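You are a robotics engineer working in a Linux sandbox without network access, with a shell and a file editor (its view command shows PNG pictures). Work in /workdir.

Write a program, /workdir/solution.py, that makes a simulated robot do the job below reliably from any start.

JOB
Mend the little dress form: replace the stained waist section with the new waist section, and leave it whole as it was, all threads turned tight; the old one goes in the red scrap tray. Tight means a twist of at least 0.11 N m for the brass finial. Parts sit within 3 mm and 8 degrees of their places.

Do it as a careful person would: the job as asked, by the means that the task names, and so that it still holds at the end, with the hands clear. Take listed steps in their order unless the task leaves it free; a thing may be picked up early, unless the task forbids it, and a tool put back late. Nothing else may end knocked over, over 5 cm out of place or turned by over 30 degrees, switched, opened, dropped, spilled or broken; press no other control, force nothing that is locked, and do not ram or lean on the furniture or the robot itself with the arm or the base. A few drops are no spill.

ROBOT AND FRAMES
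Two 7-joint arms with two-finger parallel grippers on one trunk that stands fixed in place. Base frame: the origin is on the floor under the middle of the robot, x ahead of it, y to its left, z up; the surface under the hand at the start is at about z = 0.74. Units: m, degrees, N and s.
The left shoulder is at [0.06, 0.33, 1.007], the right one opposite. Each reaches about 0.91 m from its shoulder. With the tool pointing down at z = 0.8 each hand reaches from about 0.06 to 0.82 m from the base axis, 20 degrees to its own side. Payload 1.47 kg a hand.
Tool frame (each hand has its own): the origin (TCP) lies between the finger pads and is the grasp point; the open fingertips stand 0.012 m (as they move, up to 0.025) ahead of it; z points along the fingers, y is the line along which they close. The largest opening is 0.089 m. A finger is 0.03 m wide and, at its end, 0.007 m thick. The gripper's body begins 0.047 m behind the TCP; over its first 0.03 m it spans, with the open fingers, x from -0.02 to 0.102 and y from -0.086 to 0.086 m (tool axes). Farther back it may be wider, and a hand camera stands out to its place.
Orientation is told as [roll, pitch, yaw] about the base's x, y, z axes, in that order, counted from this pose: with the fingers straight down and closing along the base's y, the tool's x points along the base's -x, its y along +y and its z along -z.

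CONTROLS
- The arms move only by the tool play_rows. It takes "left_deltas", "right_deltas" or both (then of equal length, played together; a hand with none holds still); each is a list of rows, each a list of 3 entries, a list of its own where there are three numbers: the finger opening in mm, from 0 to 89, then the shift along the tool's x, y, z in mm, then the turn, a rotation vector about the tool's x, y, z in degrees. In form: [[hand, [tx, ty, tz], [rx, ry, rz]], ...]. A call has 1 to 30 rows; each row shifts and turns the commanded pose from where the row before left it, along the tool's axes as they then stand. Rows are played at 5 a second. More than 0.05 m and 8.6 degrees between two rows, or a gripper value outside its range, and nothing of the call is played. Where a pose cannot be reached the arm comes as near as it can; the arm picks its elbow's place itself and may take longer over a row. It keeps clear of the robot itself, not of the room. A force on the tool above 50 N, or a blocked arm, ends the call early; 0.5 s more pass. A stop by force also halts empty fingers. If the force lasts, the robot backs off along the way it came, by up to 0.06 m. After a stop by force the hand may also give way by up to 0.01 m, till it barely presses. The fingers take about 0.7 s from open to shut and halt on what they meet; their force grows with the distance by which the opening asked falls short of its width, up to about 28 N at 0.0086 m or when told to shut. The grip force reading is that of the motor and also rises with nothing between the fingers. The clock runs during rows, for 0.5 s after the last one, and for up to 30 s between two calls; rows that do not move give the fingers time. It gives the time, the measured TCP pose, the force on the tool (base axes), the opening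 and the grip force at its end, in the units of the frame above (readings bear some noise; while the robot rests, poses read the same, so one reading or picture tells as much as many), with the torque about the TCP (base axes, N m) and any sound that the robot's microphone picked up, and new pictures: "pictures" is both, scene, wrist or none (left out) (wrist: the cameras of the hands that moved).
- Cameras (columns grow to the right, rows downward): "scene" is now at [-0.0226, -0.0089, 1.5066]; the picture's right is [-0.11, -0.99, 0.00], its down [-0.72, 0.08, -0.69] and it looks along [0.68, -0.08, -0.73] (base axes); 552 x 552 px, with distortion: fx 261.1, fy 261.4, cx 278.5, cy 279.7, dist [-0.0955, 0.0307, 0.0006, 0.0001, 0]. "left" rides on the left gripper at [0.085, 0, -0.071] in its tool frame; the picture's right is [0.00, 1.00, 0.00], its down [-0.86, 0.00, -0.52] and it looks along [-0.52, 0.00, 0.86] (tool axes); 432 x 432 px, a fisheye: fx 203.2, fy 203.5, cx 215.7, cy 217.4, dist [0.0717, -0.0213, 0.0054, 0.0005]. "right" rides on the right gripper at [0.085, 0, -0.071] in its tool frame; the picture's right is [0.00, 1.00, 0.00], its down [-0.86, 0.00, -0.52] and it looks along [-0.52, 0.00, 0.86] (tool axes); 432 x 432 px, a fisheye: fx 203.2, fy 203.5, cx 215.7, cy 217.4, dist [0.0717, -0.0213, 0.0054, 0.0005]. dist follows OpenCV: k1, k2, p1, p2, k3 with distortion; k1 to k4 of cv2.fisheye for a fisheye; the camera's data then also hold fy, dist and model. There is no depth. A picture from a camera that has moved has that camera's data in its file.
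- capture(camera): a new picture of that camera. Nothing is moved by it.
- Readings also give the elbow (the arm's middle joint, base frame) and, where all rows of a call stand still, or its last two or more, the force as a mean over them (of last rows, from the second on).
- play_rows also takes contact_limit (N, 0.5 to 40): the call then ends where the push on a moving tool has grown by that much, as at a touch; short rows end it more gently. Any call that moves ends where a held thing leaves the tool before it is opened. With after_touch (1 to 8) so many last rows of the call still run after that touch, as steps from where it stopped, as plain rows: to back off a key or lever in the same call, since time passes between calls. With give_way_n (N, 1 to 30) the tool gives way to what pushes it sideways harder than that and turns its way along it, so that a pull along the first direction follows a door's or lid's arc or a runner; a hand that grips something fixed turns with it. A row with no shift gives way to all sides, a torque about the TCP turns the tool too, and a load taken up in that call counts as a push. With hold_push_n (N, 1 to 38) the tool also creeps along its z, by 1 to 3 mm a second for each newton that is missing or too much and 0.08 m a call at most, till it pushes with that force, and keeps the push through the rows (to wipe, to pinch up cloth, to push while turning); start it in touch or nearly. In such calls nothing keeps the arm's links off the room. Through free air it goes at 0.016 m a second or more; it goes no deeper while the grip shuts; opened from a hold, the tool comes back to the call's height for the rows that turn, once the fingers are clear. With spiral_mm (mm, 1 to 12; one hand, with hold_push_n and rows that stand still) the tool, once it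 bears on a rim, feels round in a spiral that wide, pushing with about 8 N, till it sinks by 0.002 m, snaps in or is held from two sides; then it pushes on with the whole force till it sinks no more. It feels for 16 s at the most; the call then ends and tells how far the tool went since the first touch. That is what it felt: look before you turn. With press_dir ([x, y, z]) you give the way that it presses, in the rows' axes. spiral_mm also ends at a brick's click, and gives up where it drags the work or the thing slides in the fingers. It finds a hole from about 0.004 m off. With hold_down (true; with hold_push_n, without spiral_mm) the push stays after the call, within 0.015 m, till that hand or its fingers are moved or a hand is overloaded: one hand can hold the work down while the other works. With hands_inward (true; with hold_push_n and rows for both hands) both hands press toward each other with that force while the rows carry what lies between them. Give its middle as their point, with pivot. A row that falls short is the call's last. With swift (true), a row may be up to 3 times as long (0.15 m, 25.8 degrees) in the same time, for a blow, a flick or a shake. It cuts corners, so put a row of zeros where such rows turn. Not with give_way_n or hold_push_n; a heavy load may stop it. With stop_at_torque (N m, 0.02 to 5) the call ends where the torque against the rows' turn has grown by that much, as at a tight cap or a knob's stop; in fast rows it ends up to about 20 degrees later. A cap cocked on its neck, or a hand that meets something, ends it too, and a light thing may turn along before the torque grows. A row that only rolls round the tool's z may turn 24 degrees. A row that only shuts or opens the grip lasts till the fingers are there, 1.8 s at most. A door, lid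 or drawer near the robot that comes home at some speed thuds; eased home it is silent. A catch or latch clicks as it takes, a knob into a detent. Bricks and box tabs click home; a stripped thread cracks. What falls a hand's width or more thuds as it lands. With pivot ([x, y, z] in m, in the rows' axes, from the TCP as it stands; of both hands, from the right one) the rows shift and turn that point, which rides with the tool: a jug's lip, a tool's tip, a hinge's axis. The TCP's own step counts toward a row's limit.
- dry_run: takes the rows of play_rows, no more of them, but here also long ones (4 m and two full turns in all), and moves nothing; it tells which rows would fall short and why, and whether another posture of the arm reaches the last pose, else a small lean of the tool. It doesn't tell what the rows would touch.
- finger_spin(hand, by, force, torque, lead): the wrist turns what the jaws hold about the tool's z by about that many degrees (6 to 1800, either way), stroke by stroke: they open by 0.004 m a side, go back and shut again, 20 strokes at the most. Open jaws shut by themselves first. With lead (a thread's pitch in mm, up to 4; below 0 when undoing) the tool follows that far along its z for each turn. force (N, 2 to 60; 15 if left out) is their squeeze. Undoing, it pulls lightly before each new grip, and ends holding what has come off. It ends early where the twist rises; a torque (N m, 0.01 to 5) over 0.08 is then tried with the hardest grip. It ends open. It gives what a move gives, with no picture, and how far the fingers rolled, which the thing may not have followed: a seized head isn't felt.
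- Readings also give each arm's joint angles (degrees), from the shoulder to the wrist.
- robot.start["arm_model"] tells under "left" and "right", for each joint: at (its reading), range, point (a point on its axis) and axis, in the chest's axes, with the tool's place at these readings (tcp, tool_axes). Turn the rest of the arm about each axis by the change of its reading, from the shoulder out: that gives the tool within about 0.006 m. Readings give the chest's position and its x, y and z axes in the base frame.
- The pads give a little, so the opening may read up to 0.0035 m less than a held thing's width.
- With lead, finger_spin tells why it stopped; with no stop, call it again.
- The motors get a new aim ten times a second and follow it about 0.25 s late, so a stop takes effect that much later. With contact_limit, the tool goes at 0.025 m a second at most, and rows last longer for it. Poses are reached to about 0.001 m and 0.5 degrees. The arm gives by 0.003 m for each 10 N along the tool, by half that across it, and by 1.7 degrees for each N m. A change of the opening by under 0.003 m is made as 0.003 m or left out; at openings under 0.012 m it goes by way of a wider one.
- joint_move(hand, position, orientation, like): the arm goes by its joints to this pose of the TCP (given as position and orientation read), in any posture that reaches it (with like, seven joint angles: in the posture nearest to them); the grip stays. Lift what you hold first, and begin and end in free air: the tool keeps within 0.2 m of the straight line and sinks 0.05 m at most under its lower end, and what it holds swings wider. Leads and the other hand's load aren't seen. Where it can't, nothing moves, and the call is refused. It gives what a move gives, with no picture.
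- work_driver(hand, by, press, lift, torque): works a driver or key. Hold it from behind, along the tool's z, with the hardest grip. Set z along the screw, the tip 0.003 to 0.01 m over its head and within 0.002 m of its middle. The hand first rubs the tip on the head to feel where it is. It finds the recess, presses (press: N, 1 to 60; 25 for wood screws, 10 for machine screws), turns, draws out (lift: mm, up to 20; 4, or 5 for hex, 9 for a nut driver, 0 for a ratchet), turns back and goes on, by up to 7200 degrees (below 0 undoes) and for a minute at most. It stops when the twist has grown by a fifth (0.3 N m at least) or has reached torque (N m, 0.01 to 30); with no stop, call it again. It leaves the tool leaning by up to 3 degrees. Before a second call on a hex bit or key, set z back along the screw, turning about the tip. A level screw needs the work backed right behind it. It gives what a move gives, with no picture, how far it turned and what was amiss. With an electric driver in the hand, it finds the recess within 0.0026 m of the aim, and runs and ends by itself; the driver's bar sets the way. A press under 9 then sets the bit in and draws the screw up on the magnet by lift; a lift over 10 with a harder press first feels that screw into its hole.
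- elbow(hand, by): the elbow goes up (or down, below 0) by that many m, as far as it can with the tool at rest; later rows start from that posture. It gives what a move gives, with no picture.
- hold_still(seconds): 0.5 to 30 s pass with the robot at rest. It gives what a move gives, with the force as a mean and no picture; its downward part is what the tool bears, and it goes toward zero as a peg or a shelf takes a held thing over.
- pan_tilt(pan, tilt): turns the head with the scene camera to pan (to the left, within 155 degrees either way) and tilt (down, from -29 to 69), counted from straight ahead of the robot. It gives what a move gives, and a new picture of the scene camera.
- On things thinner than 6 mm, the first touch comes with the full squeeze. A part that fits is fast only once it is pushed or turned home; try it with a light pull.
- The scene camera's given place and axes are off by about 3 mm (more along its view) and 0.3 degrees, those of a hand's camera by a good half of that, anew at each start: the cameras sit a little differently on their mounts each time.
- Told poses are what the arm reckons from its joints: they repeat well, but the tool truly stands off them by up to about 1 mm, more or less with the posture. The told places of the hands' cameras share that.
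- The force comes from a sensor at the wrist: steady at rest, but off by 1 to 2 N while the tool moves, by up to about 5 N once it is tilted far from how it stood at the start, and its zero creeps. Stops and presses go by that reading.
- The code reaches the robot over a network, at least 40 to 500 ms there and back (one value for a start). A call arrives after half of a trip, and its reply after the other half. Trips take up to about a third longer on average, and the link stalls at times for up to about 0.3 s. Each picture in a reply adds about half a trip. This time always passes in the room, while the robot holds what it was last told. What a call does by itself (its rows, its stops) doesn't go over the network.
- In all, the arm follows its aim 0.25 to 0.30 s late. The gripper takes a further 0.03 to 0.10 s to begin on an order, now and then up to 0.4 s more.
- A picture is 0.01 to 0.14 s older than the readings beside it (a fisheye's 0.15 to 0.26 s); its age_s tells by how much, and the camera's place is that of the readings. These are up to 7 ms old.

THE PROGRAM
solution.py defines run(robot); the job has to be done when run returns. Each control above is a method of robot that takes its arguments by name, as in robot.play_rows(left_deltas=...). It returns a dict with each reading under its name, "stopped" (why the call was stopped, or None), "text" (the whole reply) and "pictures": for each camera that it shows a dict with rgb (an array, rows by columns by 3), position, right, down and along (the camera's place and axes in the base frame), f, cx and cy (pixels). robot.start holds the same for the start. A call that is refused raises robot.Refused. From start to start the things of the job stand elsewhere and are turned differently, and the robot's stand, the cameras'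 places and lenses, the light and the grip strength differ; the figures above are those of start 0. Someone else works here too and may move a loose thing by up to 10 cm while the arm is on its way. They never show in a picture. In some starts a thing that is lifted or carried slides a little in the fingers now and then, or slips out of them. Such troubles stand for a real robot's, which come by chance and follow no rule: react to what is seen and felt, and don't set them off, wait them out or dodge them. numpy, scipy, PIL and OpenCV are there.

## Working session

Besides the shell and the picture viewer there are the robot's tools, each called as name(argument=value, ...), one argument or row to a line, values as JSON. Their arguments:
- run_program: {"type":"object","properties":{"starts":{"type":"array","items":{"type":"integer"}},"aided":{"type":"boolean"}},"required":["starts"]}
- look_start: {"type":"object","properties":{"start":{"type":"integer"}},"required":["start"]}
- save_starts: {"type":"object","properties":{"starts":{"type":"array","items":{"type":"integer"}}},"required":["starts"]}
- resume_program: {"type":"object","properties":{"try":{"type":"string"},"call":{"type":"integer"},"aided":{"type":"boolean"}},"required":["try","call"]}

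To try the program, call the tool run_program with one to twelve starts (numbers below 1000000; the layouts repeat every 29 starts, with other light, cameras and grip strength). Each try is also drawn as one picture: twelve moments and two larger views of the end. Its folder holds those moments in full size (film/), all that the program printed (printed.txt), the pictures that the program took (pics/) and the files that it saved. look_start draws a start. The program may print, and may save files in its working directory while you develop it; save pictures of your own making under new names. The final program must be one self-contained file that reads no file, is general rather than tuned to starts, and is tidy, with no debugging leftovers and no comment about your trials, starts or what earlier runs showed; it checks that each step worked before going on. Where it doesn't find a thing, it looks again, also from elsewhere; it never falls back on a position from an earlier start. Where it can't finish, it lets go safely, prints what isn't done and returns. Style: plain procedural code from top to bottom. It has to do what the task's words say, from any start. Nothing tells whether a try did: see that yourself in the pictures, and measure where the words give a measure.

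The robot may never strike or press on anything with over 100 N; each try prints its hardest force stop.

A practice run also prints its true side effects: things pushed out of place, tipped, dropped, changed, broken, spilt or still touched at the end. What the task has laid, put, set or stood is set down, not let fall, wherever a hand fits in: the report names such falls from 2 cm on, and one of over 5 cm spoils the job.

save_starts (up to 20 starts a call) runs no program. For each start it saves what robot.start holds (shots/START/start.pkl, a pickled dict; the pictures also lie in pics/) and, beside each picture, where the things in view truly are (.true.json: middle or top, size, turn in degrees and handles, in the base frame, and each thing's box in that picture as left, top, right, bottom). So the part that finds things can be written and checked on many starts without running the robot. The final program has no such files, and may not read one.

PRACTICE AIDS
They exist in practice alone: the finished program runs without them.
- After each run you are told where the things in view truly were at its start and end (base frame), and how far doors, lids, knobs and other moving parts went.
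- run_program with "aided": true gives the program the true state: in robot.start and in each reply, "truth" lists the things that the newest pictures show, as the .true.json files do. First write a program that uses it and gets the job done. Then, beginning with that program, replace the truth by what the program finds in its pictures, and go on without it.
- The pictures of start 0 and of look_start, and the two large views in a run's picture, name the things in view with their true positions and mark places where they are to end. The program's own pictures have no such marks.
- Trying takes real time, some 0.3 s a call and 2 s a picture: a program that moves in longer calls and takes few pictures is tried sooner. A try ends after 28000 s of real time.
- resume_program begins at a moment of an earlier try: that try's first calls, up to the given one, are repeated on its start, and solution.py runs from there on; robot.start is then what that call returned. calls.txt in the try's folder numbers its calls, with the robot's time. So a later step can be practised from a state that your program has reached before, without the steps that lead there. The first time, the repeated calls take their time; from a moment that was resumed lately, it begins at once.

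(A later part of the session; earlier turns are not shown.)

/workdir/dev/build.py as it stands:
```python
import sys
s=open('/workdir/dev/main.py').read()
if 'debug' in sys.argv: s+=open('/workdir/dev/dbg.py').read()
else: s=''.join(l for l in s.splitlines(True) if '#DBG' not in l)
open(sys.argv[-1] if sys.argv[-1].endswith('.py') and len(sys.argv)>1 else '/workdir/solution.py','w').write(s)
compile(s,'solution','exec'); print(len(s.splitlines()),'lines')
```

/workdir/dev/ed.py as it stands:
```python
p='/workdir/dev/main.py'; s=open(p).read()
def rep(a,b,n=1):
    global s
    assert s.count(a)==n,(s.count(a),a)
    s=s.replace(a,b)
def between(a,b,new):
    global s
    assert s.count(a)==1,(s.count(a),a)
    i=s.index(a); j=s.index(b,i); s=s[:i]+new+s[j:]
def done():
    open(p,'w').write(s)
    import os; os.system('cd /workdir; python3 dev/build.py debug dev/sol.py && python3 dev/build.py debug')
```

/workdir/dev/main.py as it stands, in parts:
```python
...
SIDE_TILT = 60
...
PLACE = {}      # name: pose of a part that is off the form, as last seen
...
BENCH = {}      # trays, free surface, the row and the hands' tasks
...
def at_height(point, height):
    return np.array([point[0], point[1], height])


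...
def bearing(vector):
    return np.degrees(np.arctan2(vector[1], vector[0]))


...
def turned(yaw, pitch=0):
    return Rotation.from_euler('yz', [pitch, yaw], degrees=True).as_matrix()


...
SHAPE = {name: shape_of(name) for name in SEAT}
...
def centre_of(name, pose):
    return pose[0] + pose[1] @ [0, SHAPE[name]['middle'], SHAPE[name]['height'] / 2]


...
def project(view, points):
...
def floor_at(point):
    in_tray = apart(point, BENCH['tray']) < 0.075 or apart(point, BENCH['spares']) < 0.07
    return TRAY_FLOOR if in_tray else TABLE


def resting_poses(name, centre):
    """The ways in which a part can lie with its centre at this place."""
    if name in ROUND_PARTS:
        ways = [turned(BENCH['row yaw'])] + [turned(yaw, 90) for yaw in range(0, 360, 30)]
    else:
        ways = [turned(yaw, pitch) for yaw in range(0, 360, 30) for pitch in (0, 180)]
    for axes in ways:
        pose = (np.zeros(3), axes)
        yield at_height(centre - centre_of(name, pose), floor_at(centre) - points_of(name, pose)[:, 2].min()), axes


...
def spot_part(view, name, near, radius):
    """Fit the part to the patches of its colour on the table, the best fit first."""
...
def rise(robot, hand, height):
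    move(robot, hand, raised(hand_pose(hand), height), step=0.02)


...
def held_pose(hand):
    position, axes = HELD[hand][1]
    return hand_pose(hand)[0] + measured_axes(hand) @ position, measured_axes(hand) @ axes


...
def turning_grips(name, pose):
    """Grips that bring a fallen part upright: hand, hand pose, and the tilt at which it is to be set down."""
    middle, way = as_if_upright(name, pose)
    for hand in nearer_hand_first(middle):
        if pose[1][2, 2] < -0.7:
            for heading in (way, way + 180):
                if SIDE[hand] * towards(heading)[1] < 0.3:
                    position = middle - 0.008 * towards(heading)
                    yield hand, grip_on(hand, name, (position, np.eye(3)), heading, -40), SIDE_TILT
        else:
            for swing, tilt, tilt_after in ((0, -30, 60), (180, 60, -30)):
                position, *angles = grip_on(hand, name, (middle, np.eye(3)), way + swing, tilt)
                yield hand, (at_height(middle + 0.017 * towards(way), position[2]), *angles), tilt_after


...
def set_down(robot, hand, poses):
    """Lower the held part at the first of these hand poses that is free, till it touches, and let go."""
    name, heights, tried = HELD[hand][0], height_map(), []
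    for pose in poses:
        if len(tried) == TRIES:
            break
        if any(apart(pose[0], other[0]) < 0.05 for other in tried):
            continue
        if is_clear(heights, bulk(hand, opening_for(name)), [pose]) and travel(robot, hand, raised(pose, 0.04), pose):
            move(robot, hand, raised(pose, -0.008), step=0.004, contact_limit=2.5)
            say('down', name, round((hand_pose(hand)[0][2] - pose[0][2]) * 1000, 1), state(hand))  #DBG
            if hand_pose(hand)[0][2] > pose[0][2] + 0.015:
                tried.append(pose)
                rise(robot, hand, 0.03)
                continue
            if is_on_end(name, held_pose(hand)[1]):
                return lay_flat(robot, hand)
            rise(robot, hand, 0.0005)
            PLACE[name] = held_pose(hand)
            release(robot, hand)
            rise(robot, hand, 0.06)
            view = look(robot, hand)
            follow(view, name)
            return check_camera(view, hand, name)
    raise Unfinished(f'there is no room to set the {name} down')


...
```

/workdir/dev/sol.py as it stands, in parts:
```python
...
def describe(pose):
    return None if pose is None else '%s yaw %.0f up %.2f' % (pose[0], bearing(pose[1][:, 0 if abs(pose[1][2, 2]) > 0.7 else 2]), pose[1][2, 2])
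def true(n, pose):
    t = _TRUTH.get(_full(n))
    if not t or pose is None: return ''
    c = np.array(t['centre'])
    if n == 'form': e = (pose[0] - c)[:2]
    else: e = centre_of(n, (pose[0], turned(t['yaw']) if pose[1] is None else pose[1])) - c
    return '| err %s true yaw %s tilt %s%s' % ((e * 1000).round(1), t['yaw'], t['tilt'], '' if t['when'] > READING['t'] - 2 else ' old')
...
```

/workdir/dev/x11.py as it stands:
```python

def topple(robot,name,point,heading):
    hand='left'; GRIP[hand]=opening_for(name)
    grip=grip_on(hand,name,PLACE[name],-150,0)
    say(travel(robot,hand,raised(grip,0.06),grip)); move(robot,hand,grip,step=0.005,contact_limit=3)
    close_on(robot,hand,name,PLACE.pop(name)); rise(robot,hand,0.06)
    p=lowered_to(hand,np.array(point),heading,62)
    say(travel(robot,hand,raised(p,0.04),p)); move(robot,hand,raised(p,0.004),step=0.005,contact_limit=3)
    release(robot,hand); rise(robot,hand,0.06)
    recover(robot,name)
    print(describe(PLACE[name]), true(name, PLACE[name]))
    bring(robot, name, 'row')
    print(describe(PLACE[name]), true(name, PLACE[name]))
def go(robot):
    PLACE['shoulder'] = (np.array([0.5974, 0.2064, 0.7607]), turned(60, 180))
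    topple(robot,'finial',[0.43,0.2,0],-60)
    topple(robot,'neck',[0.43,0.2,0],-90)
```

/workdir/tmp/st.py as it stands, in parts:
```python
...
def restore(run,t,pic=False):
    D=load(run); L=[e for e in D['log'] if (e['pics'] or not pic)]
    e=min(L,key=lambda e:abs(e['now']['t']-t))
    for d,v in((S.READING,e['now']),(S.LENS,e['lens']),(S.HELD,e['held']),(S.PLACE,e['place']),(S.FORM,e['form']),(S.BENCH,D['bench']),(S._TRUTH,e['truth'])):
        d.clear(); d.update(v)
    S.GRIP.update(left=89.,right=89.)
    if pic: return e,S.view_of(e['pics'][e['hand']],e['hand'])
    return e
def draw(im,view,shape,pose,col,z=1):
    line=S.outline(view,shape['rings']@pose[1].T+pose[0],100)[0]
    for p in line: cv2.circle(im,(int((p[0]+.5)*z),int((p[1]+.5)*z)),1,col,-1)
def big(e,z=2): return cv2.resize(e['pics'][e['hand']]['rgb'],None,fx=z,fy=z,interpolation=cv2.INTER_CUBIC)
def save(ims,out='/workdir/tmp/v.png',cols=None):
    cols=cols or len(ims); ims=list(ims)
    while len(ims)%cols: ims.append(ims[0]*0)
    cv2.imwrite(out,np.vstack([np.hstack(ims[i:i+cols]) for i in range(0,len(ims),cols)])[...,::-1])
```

```bash
cd /workdir; cut -c1-250 runs/056*/log.txt
```

```text
389 True
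394 grip finial l[0.3586 0.4564 0.7656] -150/-0 F[0.3, 0.4, 0.5] M[-0.09, 0.02, 0.0] g27.5
399 True
404 RECOVER finial [0.4253 0.2054 0.8277]
412 search finial [('[0.4268 0.2124 0.7396] yaw -88 up 1.00', (0.49))]
415 inspect finial [0.441  0.2025 0.7539] yaw 140 up -0.00 q0.50 0 | err [-0.9 -2.5  1.9] true yaw -49.0 tilt 119
415 ---- finial row
421 take finial left (([0.4212, 0.2193, 0.7665]), (-40.37720708368704), 60) -30
422 follow finial [0.437  0.2018 0.7547] yaw 122 up 0.00 q0.60 | err [-1.   0.3  2.7] true yaw -49.0 tilt 119
426 follow finial [0.4282 0.2152 0.7394] yaw -95 up 1.00 q0.41 | err [-0.8 -0.8  4.4] true yaw -49.0 tilt 119
426 RECOVER finial [0.4212 0.2191 0.7668]
435 search finial [('[0.4272 0.2125 0.7396] yaw -86 up 1.00', (0.51))]
438 inspect finial [0.4414 0.2029 0.7531] yaw 140 up 0.00 q0.48 0 | err [-0.6 -2.1  1.1] true yaw -49.0 tilt 119
442 search finial [('[0.4319 0.2116 0.7399] yaw -89 up 1.00', (0.58))]
445 inspect finial [0.44   0.2025 0.7538] yaw 136 up -0.00 q0.49 0 | err [-1.3 -1.8  1.8] true yaw -49.0 tilt 119
452 search finial [('[0.4299 0.2198 0.7531] yaw -73 up 0.00', (0.62))]
459 inspect finial [0.4403 0.2037 0.753 ] yaw 135 up -0.00 q0.54 1 | err [-0.8 -0.3  1. ] true yaw -49.0 tilt 119
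464 take finial left (([0.4218, 0.222 , 0.7665]), (-44.68385548645995), 60) -30
465 follow finial [0.4365 0.2016 0.7545] yaw 121 up 0.00 q0.57 | err [-1.1  0.2  2.5] true yaw -49.0 tilt 119
469 follow finial [0.4282 0.2148 0.7394] yaw -96 up 1.00 q0.43 | err [-0.8 -1.2  4.4] true yaw -49.0 tilt 119
469 RECOVER finial [0.4218 0.2223 0.7667]
478 search finial [('[0.4272 0.2125 0.7395] yaw -88 up 1.00', (0.48))]
481 inspect finial [0.4416 0.203  0.7529] yaw 139 up -0.00 q0.49 0 | err [-0.2 -1.8  0.9] true yaw -49.0 tilt 119
485 search finial [('[0.4319 0.2113 0.74  ] yaw -86 up 1.00', (0.6))]
488 inspect finial [0.4402 0.2029 0.753 ] yaw 135 up -0.00 q0.53 1 | err [-0.9 -1.2  1. ] true yaw -49.0 tilt 119
494 take finial left (([0.4217, 0.2212, 0.7665]), (-44.69143827236962), 60) -30
494 follow finial [0.4371 0.2017 0.7538] yaw 122 up 0.00 q0.56 | err [-0.9  0.1  1.8] true yaw -49.0 tilt 119
499 follow finial [0.4357 0.2025 0.7553] yaw 122 up 0.00 q0.42 | err [-2.2  1.   3.3] true yaw -49.0 tilt 119
499 RECOVER finial [0.4224 0.2213 0.7667]
507 search finial [('[0.4271 0.2121 0.7395] yaw -92 up 1.00', (0.47))]
511 inspect finial [0.4409 0.2022 0.7534] yaw 136 up -0.00 q0.48 0 | err [-0.4 -2.   1.4] true yaw -49.0 tilt 119
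514 search finial [('[0.4318 0.2111 0.74  ] yaw -84 up 1.00', (0.61))]
517 inspect finial [0.4395 0.2029 0.7536] yaw 135 up -0.00 q0.54 1 | err [-1.5 -1.   1.6] true yaw -49.0 tilt 119
523 take finial left (([0.4212, 0.2214, 0.7665]), (-45.23487774593286), 60) -30
524 follow finial [0.4367 0.2021 0.7545] yaw 121 up -0.00 q0.57 | err [-1.1  0.6  2.5] true yaw -49.0 tilt 119
528 follow finial [0.436  0.2024 0.755 ] yaw 122 up -0.00 q0.40 | err [-2.   0.8  3. ] true yaw -49.0 tilt 119
528 RECOVER finial [0.4207 0.2207 0.7666]
536 search finial [('[0.4265 0.2124 0.7397] yaw -88 up 1.00', (0.45))]
540 inspect finial [0.4409 0.2024 0.7535] yaw 138 up -0.00 q0.50 0 | err [-0.8 -2.3  1.5] true yaw -49.0 tilt 119
546 take finial left (([0.4215, 0.2197, 0.7665]), (-41.81706555606365), 60) -30
546 follow finial [0.4369 0.2018 0.7542] yaw 122 up 0.00 q0.57 | err [-1.1  0.2  2.2] true yaw -49.0 tilt 119
550 follow finial [0.4361 0.2023 0.7554] yaw 122 up 0.00 q0.41 | err [-1.9  0.7  3.4] true yaw -49.0 tilt 119
550 RECOVER finial [0.4211 0.2202 0.7669]
559 search finial [('[0.4268 0.213  0.7395] yaw -91 up 1.00', (0.46))]
563 inspect finial [0.4417 0.2022 0.753 ] yaw 138 up -0.00 q0.47 0 | err [ 0.1 -2.4  1. ] true yaw -49.0 tilt 119
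566 search finial [('[0.4319 0.2112 0.7398] yaw -92 up 1.00', (0.59))]
570 inspect finial [0.4417 0.2025 0.753 ] yaw 137 up -0.00 q0.47 0 | err [ 0.3 -1.9  1. ] true yaw -49.0 tilt 119
576 search finial [('[0.4451 0.2029 0.7536] yaw 156 up 0.00', (0.64))]
587 inspect finial [0.4331 0.1981 0.7531] yaw 101 up 0.00 q0.50 0 | err [ 0.7 -1.3  1.1] true yaw -49.0 tilt 119
596 search finial [('[0.431  0.2095 0.7403] yaw -89 up 1.00', (0.65))]
600 inspect finial [0.441  0.2026 0.7534] yaw 138 up -0.00 q0.50 0 | err [-0.6 -1.9  1.4] true yaw -49.0 tilt 119
609 search finial [('[0.442  0.2014 0.753 ] yaw 140 up -0.00', (0.66))]
620 inspect finial [0.432  0.1996 0.7523] yaw 103 up -0.00 q0.51 -1 | err [-0.7  0.1  0.3] true yaw -49.0 tilt 119
623 take finial left (([0.4263, 0.2249, 0.7701]), (102.69914546947422), -30) 60
624 follow finial [0.435  0.1997 0.7533] yaw 111 up -0.00 q0.55 | err [-0.  -0.4  1.3] true yaw -49.0 tilt 119
628 follow finial [0.4422 0.1917 0.7555] yaw -98 up 0.00 q0.58 | err [ 11.  -41.1   3.5] true yaw -49.0 tilt 119
636 take finial left (([0.4388, 0.166 , 0.7701]), (-97.5157271511678), -30) 60
637 follow finial [0.4364 0.2339 0.7466] yaw -90 up 0.00 q0.68 | err [ 7.3  0.9 -5.4] true yaw -49.0 tilt 119
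639 take finial left (([0.4362, 0.2079, 0.7701]), (-90.41574452939864), -30) 60
640 follow finial [0.4353 0.2257 0.7474] yaw -96 up -0.00 q0.54 | err [ 4.6 -7.2 -4.6] true yaw -49.0 tilt 119
641 take finial left (([0.4327, 0.1998, 0.7701]), (-95.66361366607018), -30) 60
642 follow finial [0.4377 0.2303 0.7456] yaw -97 up 0.00 q0.54 | err [ 6.7 -2.6 -6.4] true yaw -49.0 tilt 119
643 take finial left (([0.4346, 0.2045, 0.7701]), (-96.99725406577018), -30) 60
644 follow finial [0.4365 0.2187 0.7375] yaw -86 up 1.00 q0.47 | err [7.5 2.7 2.5] true yaw -49.0 tilt 119
644 RECOVER finial [0.4348 0.2046 0.8309]
651 search finial [('[0.4272 0.2121 0.7396] yaw -87 up 1.00', (0.46))]
654 inspect finial [0.4412 0.2026 0.7529] yaw 139 up -0.00 q0.50 0 | err [-0.6 -2.1  0.9] true yaw -49.0 tilt 119
658 search finial [('[0.439  0.2004 0.7531] yaw 131 up -0.00', (0.6))]
667 inspect finial [0.4316 0.2006 0.7537] yaw 99 up -0.00 q0.62 1 | err [0.1 1.4 1.7] true yaw -49.0 tilt 119
667 CRASH Traceback (most recent call last):
  File "solution.py", line 1496, in run
    try: go(robot)
         ~~^^^^^^^
  File "solution.py", line 1485, in go
    topple(robot,'finial',[0.43,0.2,0],-60)
    ~~~~~~^^^^^^^^^^^^^^^^^^^^^^^^^^^^^^^^^
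  File "solution.py", line 1481, in topple
    bring(robot, name, 'row')
    ~~~~~^^^^^^^^^^^^^^^^^^^^
  File "solution.py", line 1355, in bring
    raise Unfinished(f'the {name} did not get to the {goal}')
<run_path>.Unfinished: the finial did not get to the row

667 END
```

```bash
cd /workdir/dev; cat > p8.py <<'E'
import ed; from ed import *
rep("""        ways = [turned(BENCH['row yaw'])] + [turned(yaw, 90) for yaw in range(0, 360, 30)]
""","""        pitches = (90, 119) if name == 'finial' else (90,)
        ways = [turned(BENCH['row yaw'])] + [turned(yaw, pitch) for yaw in range(0, 360, 30) for pitch in pitches]
""")
rep("""            for swing, tilt, tilt_after in ((0, -30, 60), (180, 60, -30)):
""","""            back = -40 if pose[1][2, 2] < -0.3 else -30
            for swing, tilt, tilt_after in ((0, back, SIDE_TILT), (180, SIDE_TILT, back)):
""")
rep("""            rise(robot, hand, 0.0005)
            PLACE[name] = held_pose(hand)
""","""            rise(robot, hand, 0.0005)
            position, axes = PLACE[name] = held_pose(hand)
            if axes[2, 2] > 0.7:
                PLACE[name] = at_height(position, floor_at(position)), turned(bearing(axes[:, 0]))
""")
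done()
E
python3 p8.py; cd ../tmp; cat > t1.py <<'E'
from st import *
ims=[]
for t in (412,415,422,426,459,587):
    e,v=restore('056_start102',t,True)
    S.PLACE.pop('finial',None)
    f=S.spot_part(v,'finial',np.array([0.43,0.21,0]),0.06)
    pose,q=f[0]
    print(t,S.describe(pose),round(q,2),S.true('finial',pose))
    im=big(e,4); draw(im,v,S.SHAPE['finial'],pose,(255,0,0),4)
    c=(S.project(v,S.centre_of('finial',pose))*4).astype(int)
    im=np.pad(im,((200,200),(200,200),(0,0)))
    ims.append(im[c[1]:c[1]+400,c[0]:c[0]+400])
save(ims,cols=3)
E
python3 t1.py
```

```text
1473 lines
1473 lines
412 [0.4268 0.2124 0.7396] yaw -88 up 1.00 0.49 | err [-2.2 -3.6  4.6] true yaw -49.0 tilt 119
415 [0.4369 0.2032 0.7574] yaw 118 up -0.48 0.6 | err [ 1.   0.4 -2.8] true yaw -49.0 tilt 119
422 [0.436  0.2027 0.7592] yaw 120 up -0.48 0.73 | err [-0.4 -0.4 -1. ] true yaw -49.0 tilt 119
426 [0.4352 0.203  0.7613] yaw 120 up -0.48 0.67 | err [-1.2 -0.1  1.1] true yaw -49.0 tilt 119
459 [0.4366 0.2028 0.7585] yaw 117 up -0.48 0.62 | err [ 0.9  0.1 -1.7] true yaw -49.0 tilt 119
587 [0.4344 0.2015 0.7575] yaw 118 up -0.48 0.55 | err [-1.5 -1.3 -2.7] true yaw -49.0 tilt 119
```

View /workdir/tmp/v.png

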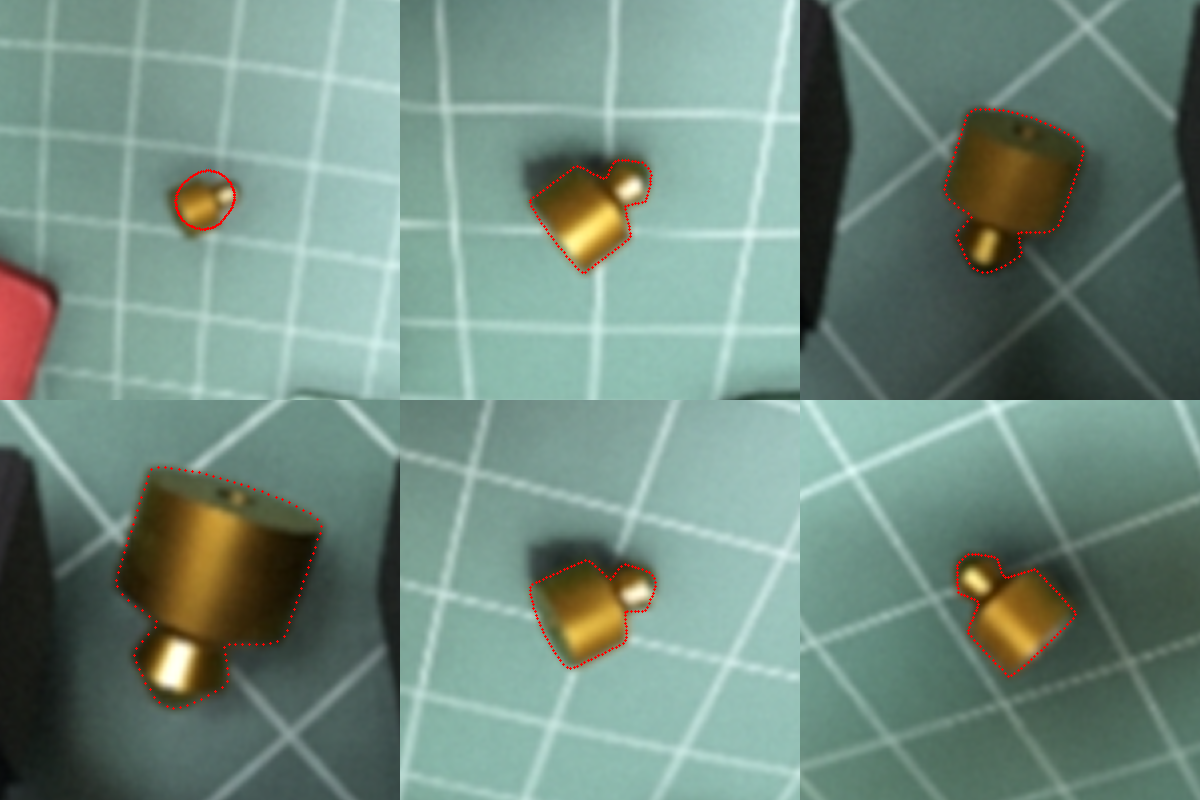

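```bash
cd /workdir; python3 dev/res.py dev/x11.py 048_start102:387
```

```text
048_start102 t 386.8 call ['230', '386.8', 's', 'play_rows']
```

resume_program(
  try="048_start102",
  call=230,
  aided=true,
)

```text
start 102: the program ran to its end; ended at 563 s after 102 calls; force stops 0; side effects: none; picture: runs/057_start102/film.png
truly, at the start (base frame, m): dress form foot middle [0.72, 0.172, 0.86], turned -112.0 degrees; seat section middle [0.722, 0.171, 0.806], turned -112.0 degrees; hip section middle [0.722, 0.172, 0.828], turned -112.0 degrees; new waist section middle [0.588, 0.337, 0.755], turned -90.0 degrees; rib section middle [0.717, 0.173, 0.872], turned -112.0 degrees; bust section middle [0.716, 0.174, 0.894], turned -112.0 degrees; chest section middle [0.717, 0.174, 0.916], turned -112.0 degrees; shoulder section middle [0.72, 0.172, 0.938], turned -112.0 degrees; neck block middle [0.72, 0.172, 0.959], turned -112.0 degrees; brass finial middle [0.72, 0.172, 0.986], turned -112.0 degrees; stained waist section middle [0.72, 0.172, 0.85], turned -112.0 degrees; red scrap tray top [0.525, 0.049, 0.744], turned -108.0 degrees
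truly, at the end (base frame, m): dress form foot middle [0.72, 0.172, 0.86], turned -112.0 degrees; seat section middle [0.722, 0.172, 0.806], turned -112.0 degrees; hip section middle [0.722, 0.172, 0.828], turned -112.0 degrees; new waist section middle [0.588, 0.337, 0.755], turned -90.0 degrees; rib section middle [0.717, 0.173, 0.872], turned -112.0 degrees; bust section middle [0.716, 0.174, 0.894], turned -112.0 degrees; chest section middle [0.717, 0.174, 0.916], turned -112.0 degrees; shoulder section middle [0.598, 0.208, 0.751], turned 60.0 degrees; neck block middle [0.361, 0.384, 0.75], turned -134.0 degrees; brass finial middle [0.361, 0.453, 0.757], turned 94.0 degrees; stained waist section middle [0.72, 0.172, 0.85], turned -112.0 degrees; red scrap tray top [0.525, 0.049, 0.744], turned -108.0 degrees; green spares tray middle [0.588, 0.338, 0.746], turned -90.0 degrees; pressing cloth middle [0.569, 0.591, 0.756], its own corners [[0.523, 0.696, 0.741], [0.509, 0.55, 0.74], [0.627, 0.537, 0.741], [0.639, 0.686, 0.741]], 30% lying open; red scrap tray middle [0.525, 0.049, 0.752], turned -108.0 degrees
404 RECOVER finial [0.4258 0.2
[0.4401 0.2046 0.7578] yaw 125 up -0.48 | err [ 1.5  0.7 -2.4] true yaw -65.0 tilt 119
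[0.3609 0.4559 0.74  ] yaw -90 up 1.00 | err [-0.1  2.9  0. ] true yaw 94.0 tilt 0
492 RECOVER neck [0.428  0.212
[0.4336 0.1962 0.7535] yaw 86 up 0.00 | err [-0.7  0.1 -1.5] true yaw 0.0 tilt 90
536 UNWIND l[0.3477 0.3682 1.1
[0.3614 0.3857 0.74  ] yaw -88 up 1.00 | err [0.4 1.7 0. ] true yaw -134.0 tilt 0
```

```bash
cd /workdir; cut -c1-250 runs/057*/log.txt
```

```text
389 True
394 grip finial l[0.3586 0.4564 0.7656] -150/-0 F[0.3, 0.4, 0.5] M[-0.09, 0.02, 0.0] g27.5
399 True
404 RECOVER finial [0.4258 0.2065 0.8282]
412 search finial [('[0.4288 0.2124 0.7397] yaw -88 up 1.00', (0.5))]
415 inspect finial [0.4401 0.2046 0.7578] yaw 125 up -0.48 q0.66 1 | err [ 1.5  0.7 -2.4] true yaw -65.0 tilt 119
415 ---- finial row
421 take finial left (([0.4258, 0.2249, 0.7665]), (-54.77132208695116), 60) -40
422 follow finial [0.439  0.2039 0.7582] yaw 127 up -0.48 q0.72 | err [ 0.1 -0.2 -2.1] true yaw -65.0 tilt 119
426 follow finial [0.4382 0.2043 0.7618] yaw 127 up -0.48 q0.63 | err [-0.7  0.2  1.5] true yaw -65.0 tilt 119
427 grip finial l[0.4258 0.2244 0.7667] -55/60 F[0.5, 0.4, 0.3] M[0.0, 0.04, -0.04] g27.5
435 down finial 1.4 l[0.362  0.4385 0.7686] -90/-40 F[0.2, 0.2, 0.9] M[-0.06, 0.01, 0.01] g27.5
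439 follow finial [0.36   0.4427 0.7394] yaw 91 up 1.00 q0.89 | err [-1.  -1.3 -0.6] true yaw 94.0 tilt 0
449 take finial right (([0.36  , 0.4327, 0.7665]), (90.0), 60) None
450 follow finial [0.3609 0.4458 0.7381] yaw 87 up 1.00 q0.85 | err [-0.1  1.8 -1.9] true yaw 94.0 tilt 0
451 take finial right (([0.3609, 0.4358, 0.7665]), (90.0), 60) None
452 follow finial [0.3608 0.4459 0.7387] yaw 88 up 1.00 q0.93 | err [-0.2  1.9 -1.3] true yaw 94.0 tilt 0
456 follow finial [0.3607 0.4456 0.7388] yaw 88 up 1.00 q0.79 | err [-0.3  1.6 -1.2] true yaw 94.0 tilt 0
457 grip finial r[0.3613 0.436  0.7665] 90/60 F[0.1, -0.1, 0.3] M[-0.1, -0.01, 0.01] g27.5
463 down finial -0.3 r[0.3606 0.4456 0.7662] 90/60 F[0.5, 0.6, 1.1] M[-0.16, -0.02, 0.01] g27.5
469 follow finial [0.3609 0.4559 0.7381] yaw -90 up 1.00 q0.91 | err [-0.1  2.9 -1.9] true yaw 94.0 tilt 0
478 True
482 grip neck l[0.3613 0.3868 0.7655] -150/0 F[0.2, 0.2, 0.3] M[-0.03, 0.05, 0.01] g28.8
487 True
492 RECOVER neck [0.428  0.2126 0.8275]
499 search neck [('[0.4326 0.1937 0.7531] yaw 84 up -0.00', (0.79)), ('[0.8026 0.4929 0.7548] yaw -66 up 0.00', (0.46)), ('[0.7407 0.5648 0.7538] yaw 19 up -0.00', (0.45)), ('[0.8491 0.5086 0.7529] yaw 41 up -0.00', (0.43)), ('[0.8051 0.6236 0.755 ] 
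506 inspect neck [0.4336 0.1962 0.7535] yaw 86 up 0.00 q0.86 1 | err [-0.7  0.1 -1.5] true yaw 0.0 tilt 90
506 ---- neck row
510 take neck left (([0.4353, 0.2221, 0.7701]), (86.43503855165761), -30) 60
511 follow neck [0.4346 0.1969 0.7545] yaw 90 up 0.00 q0.85 | err [-0.4  0.9 -0.5] true yaw 0.0 tilt 90
515 follow neck [0.435  0.1978 0.755 ] yaw 91 up 0.00 q0.80 | err [-0.1  1.8 -0. ] true yaw 0.0 tilt 90
517 grip neck l[0.4351 0.2215 0.7703] 87/-30 F[0.0, 0.5, 0.2] M[-0.05, -0.02, 0.01] g28.0
527 down neck 1.3 l[0.3469 0.368  0.7666] -30/60 F[0.0, 0.3, 0.0] M[-0.02, 0.03, -0.05] g28.0
531 follow neck [0.361  0.3602 0.7409] yaw -25 up 1.00 q0.75 | err [ 0.  -0.8  0.9] true yaw -134.0 tilt 0
536 UNWIND l[0.3477 0.3682 1.17  ] -30/60 F[-0.1, 0.1, 0.2] M[0.0, 0.02, -0.04] g53.2 [-9.3, -36.5, -29.4, 129.6, -138.0, -62.1, 99.2]
546 take neck right (([0.361 , 0.3503, 0.7665]), (90.0), 60) None
547 follow neck [0.3609 0.3626 0.7397] yaw -18 up 1.00 q0.74 | err [-0.1  1.6 -0.3] true yaw -134.0 tilt 0
551 follow neck [0.3608 0.3623 0.7384] yaw -19 up 1.00 q0.67 | err [-0.2  1.3 -1.6] true yaw -134.0 tilt 0
553 grip neck r[0.3612 0.3504 0.7674] 90/60 F[0.4, 0.3, 0.0] M[-0.07, 0.01, 0.04] g28.0
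558 down neck -0.5 r[0.3609 0.3732 0.7669] 90/60 F[0.2, 0.3, 0.8] M[-0.12, 0.01, 0.04] g28.0
562 follow neck [0.3614 0.3857 0.7391] yaw -88 up 1.00 q0.74 | err [ 0.4  1.7 -0.9] true yaw -134.0 tilt 0
562 END
```

```bash
cd /workdir; cp dev/main.py dev/main_058.py; python3 dev/build.py debug
```

```text
1473 lines
```

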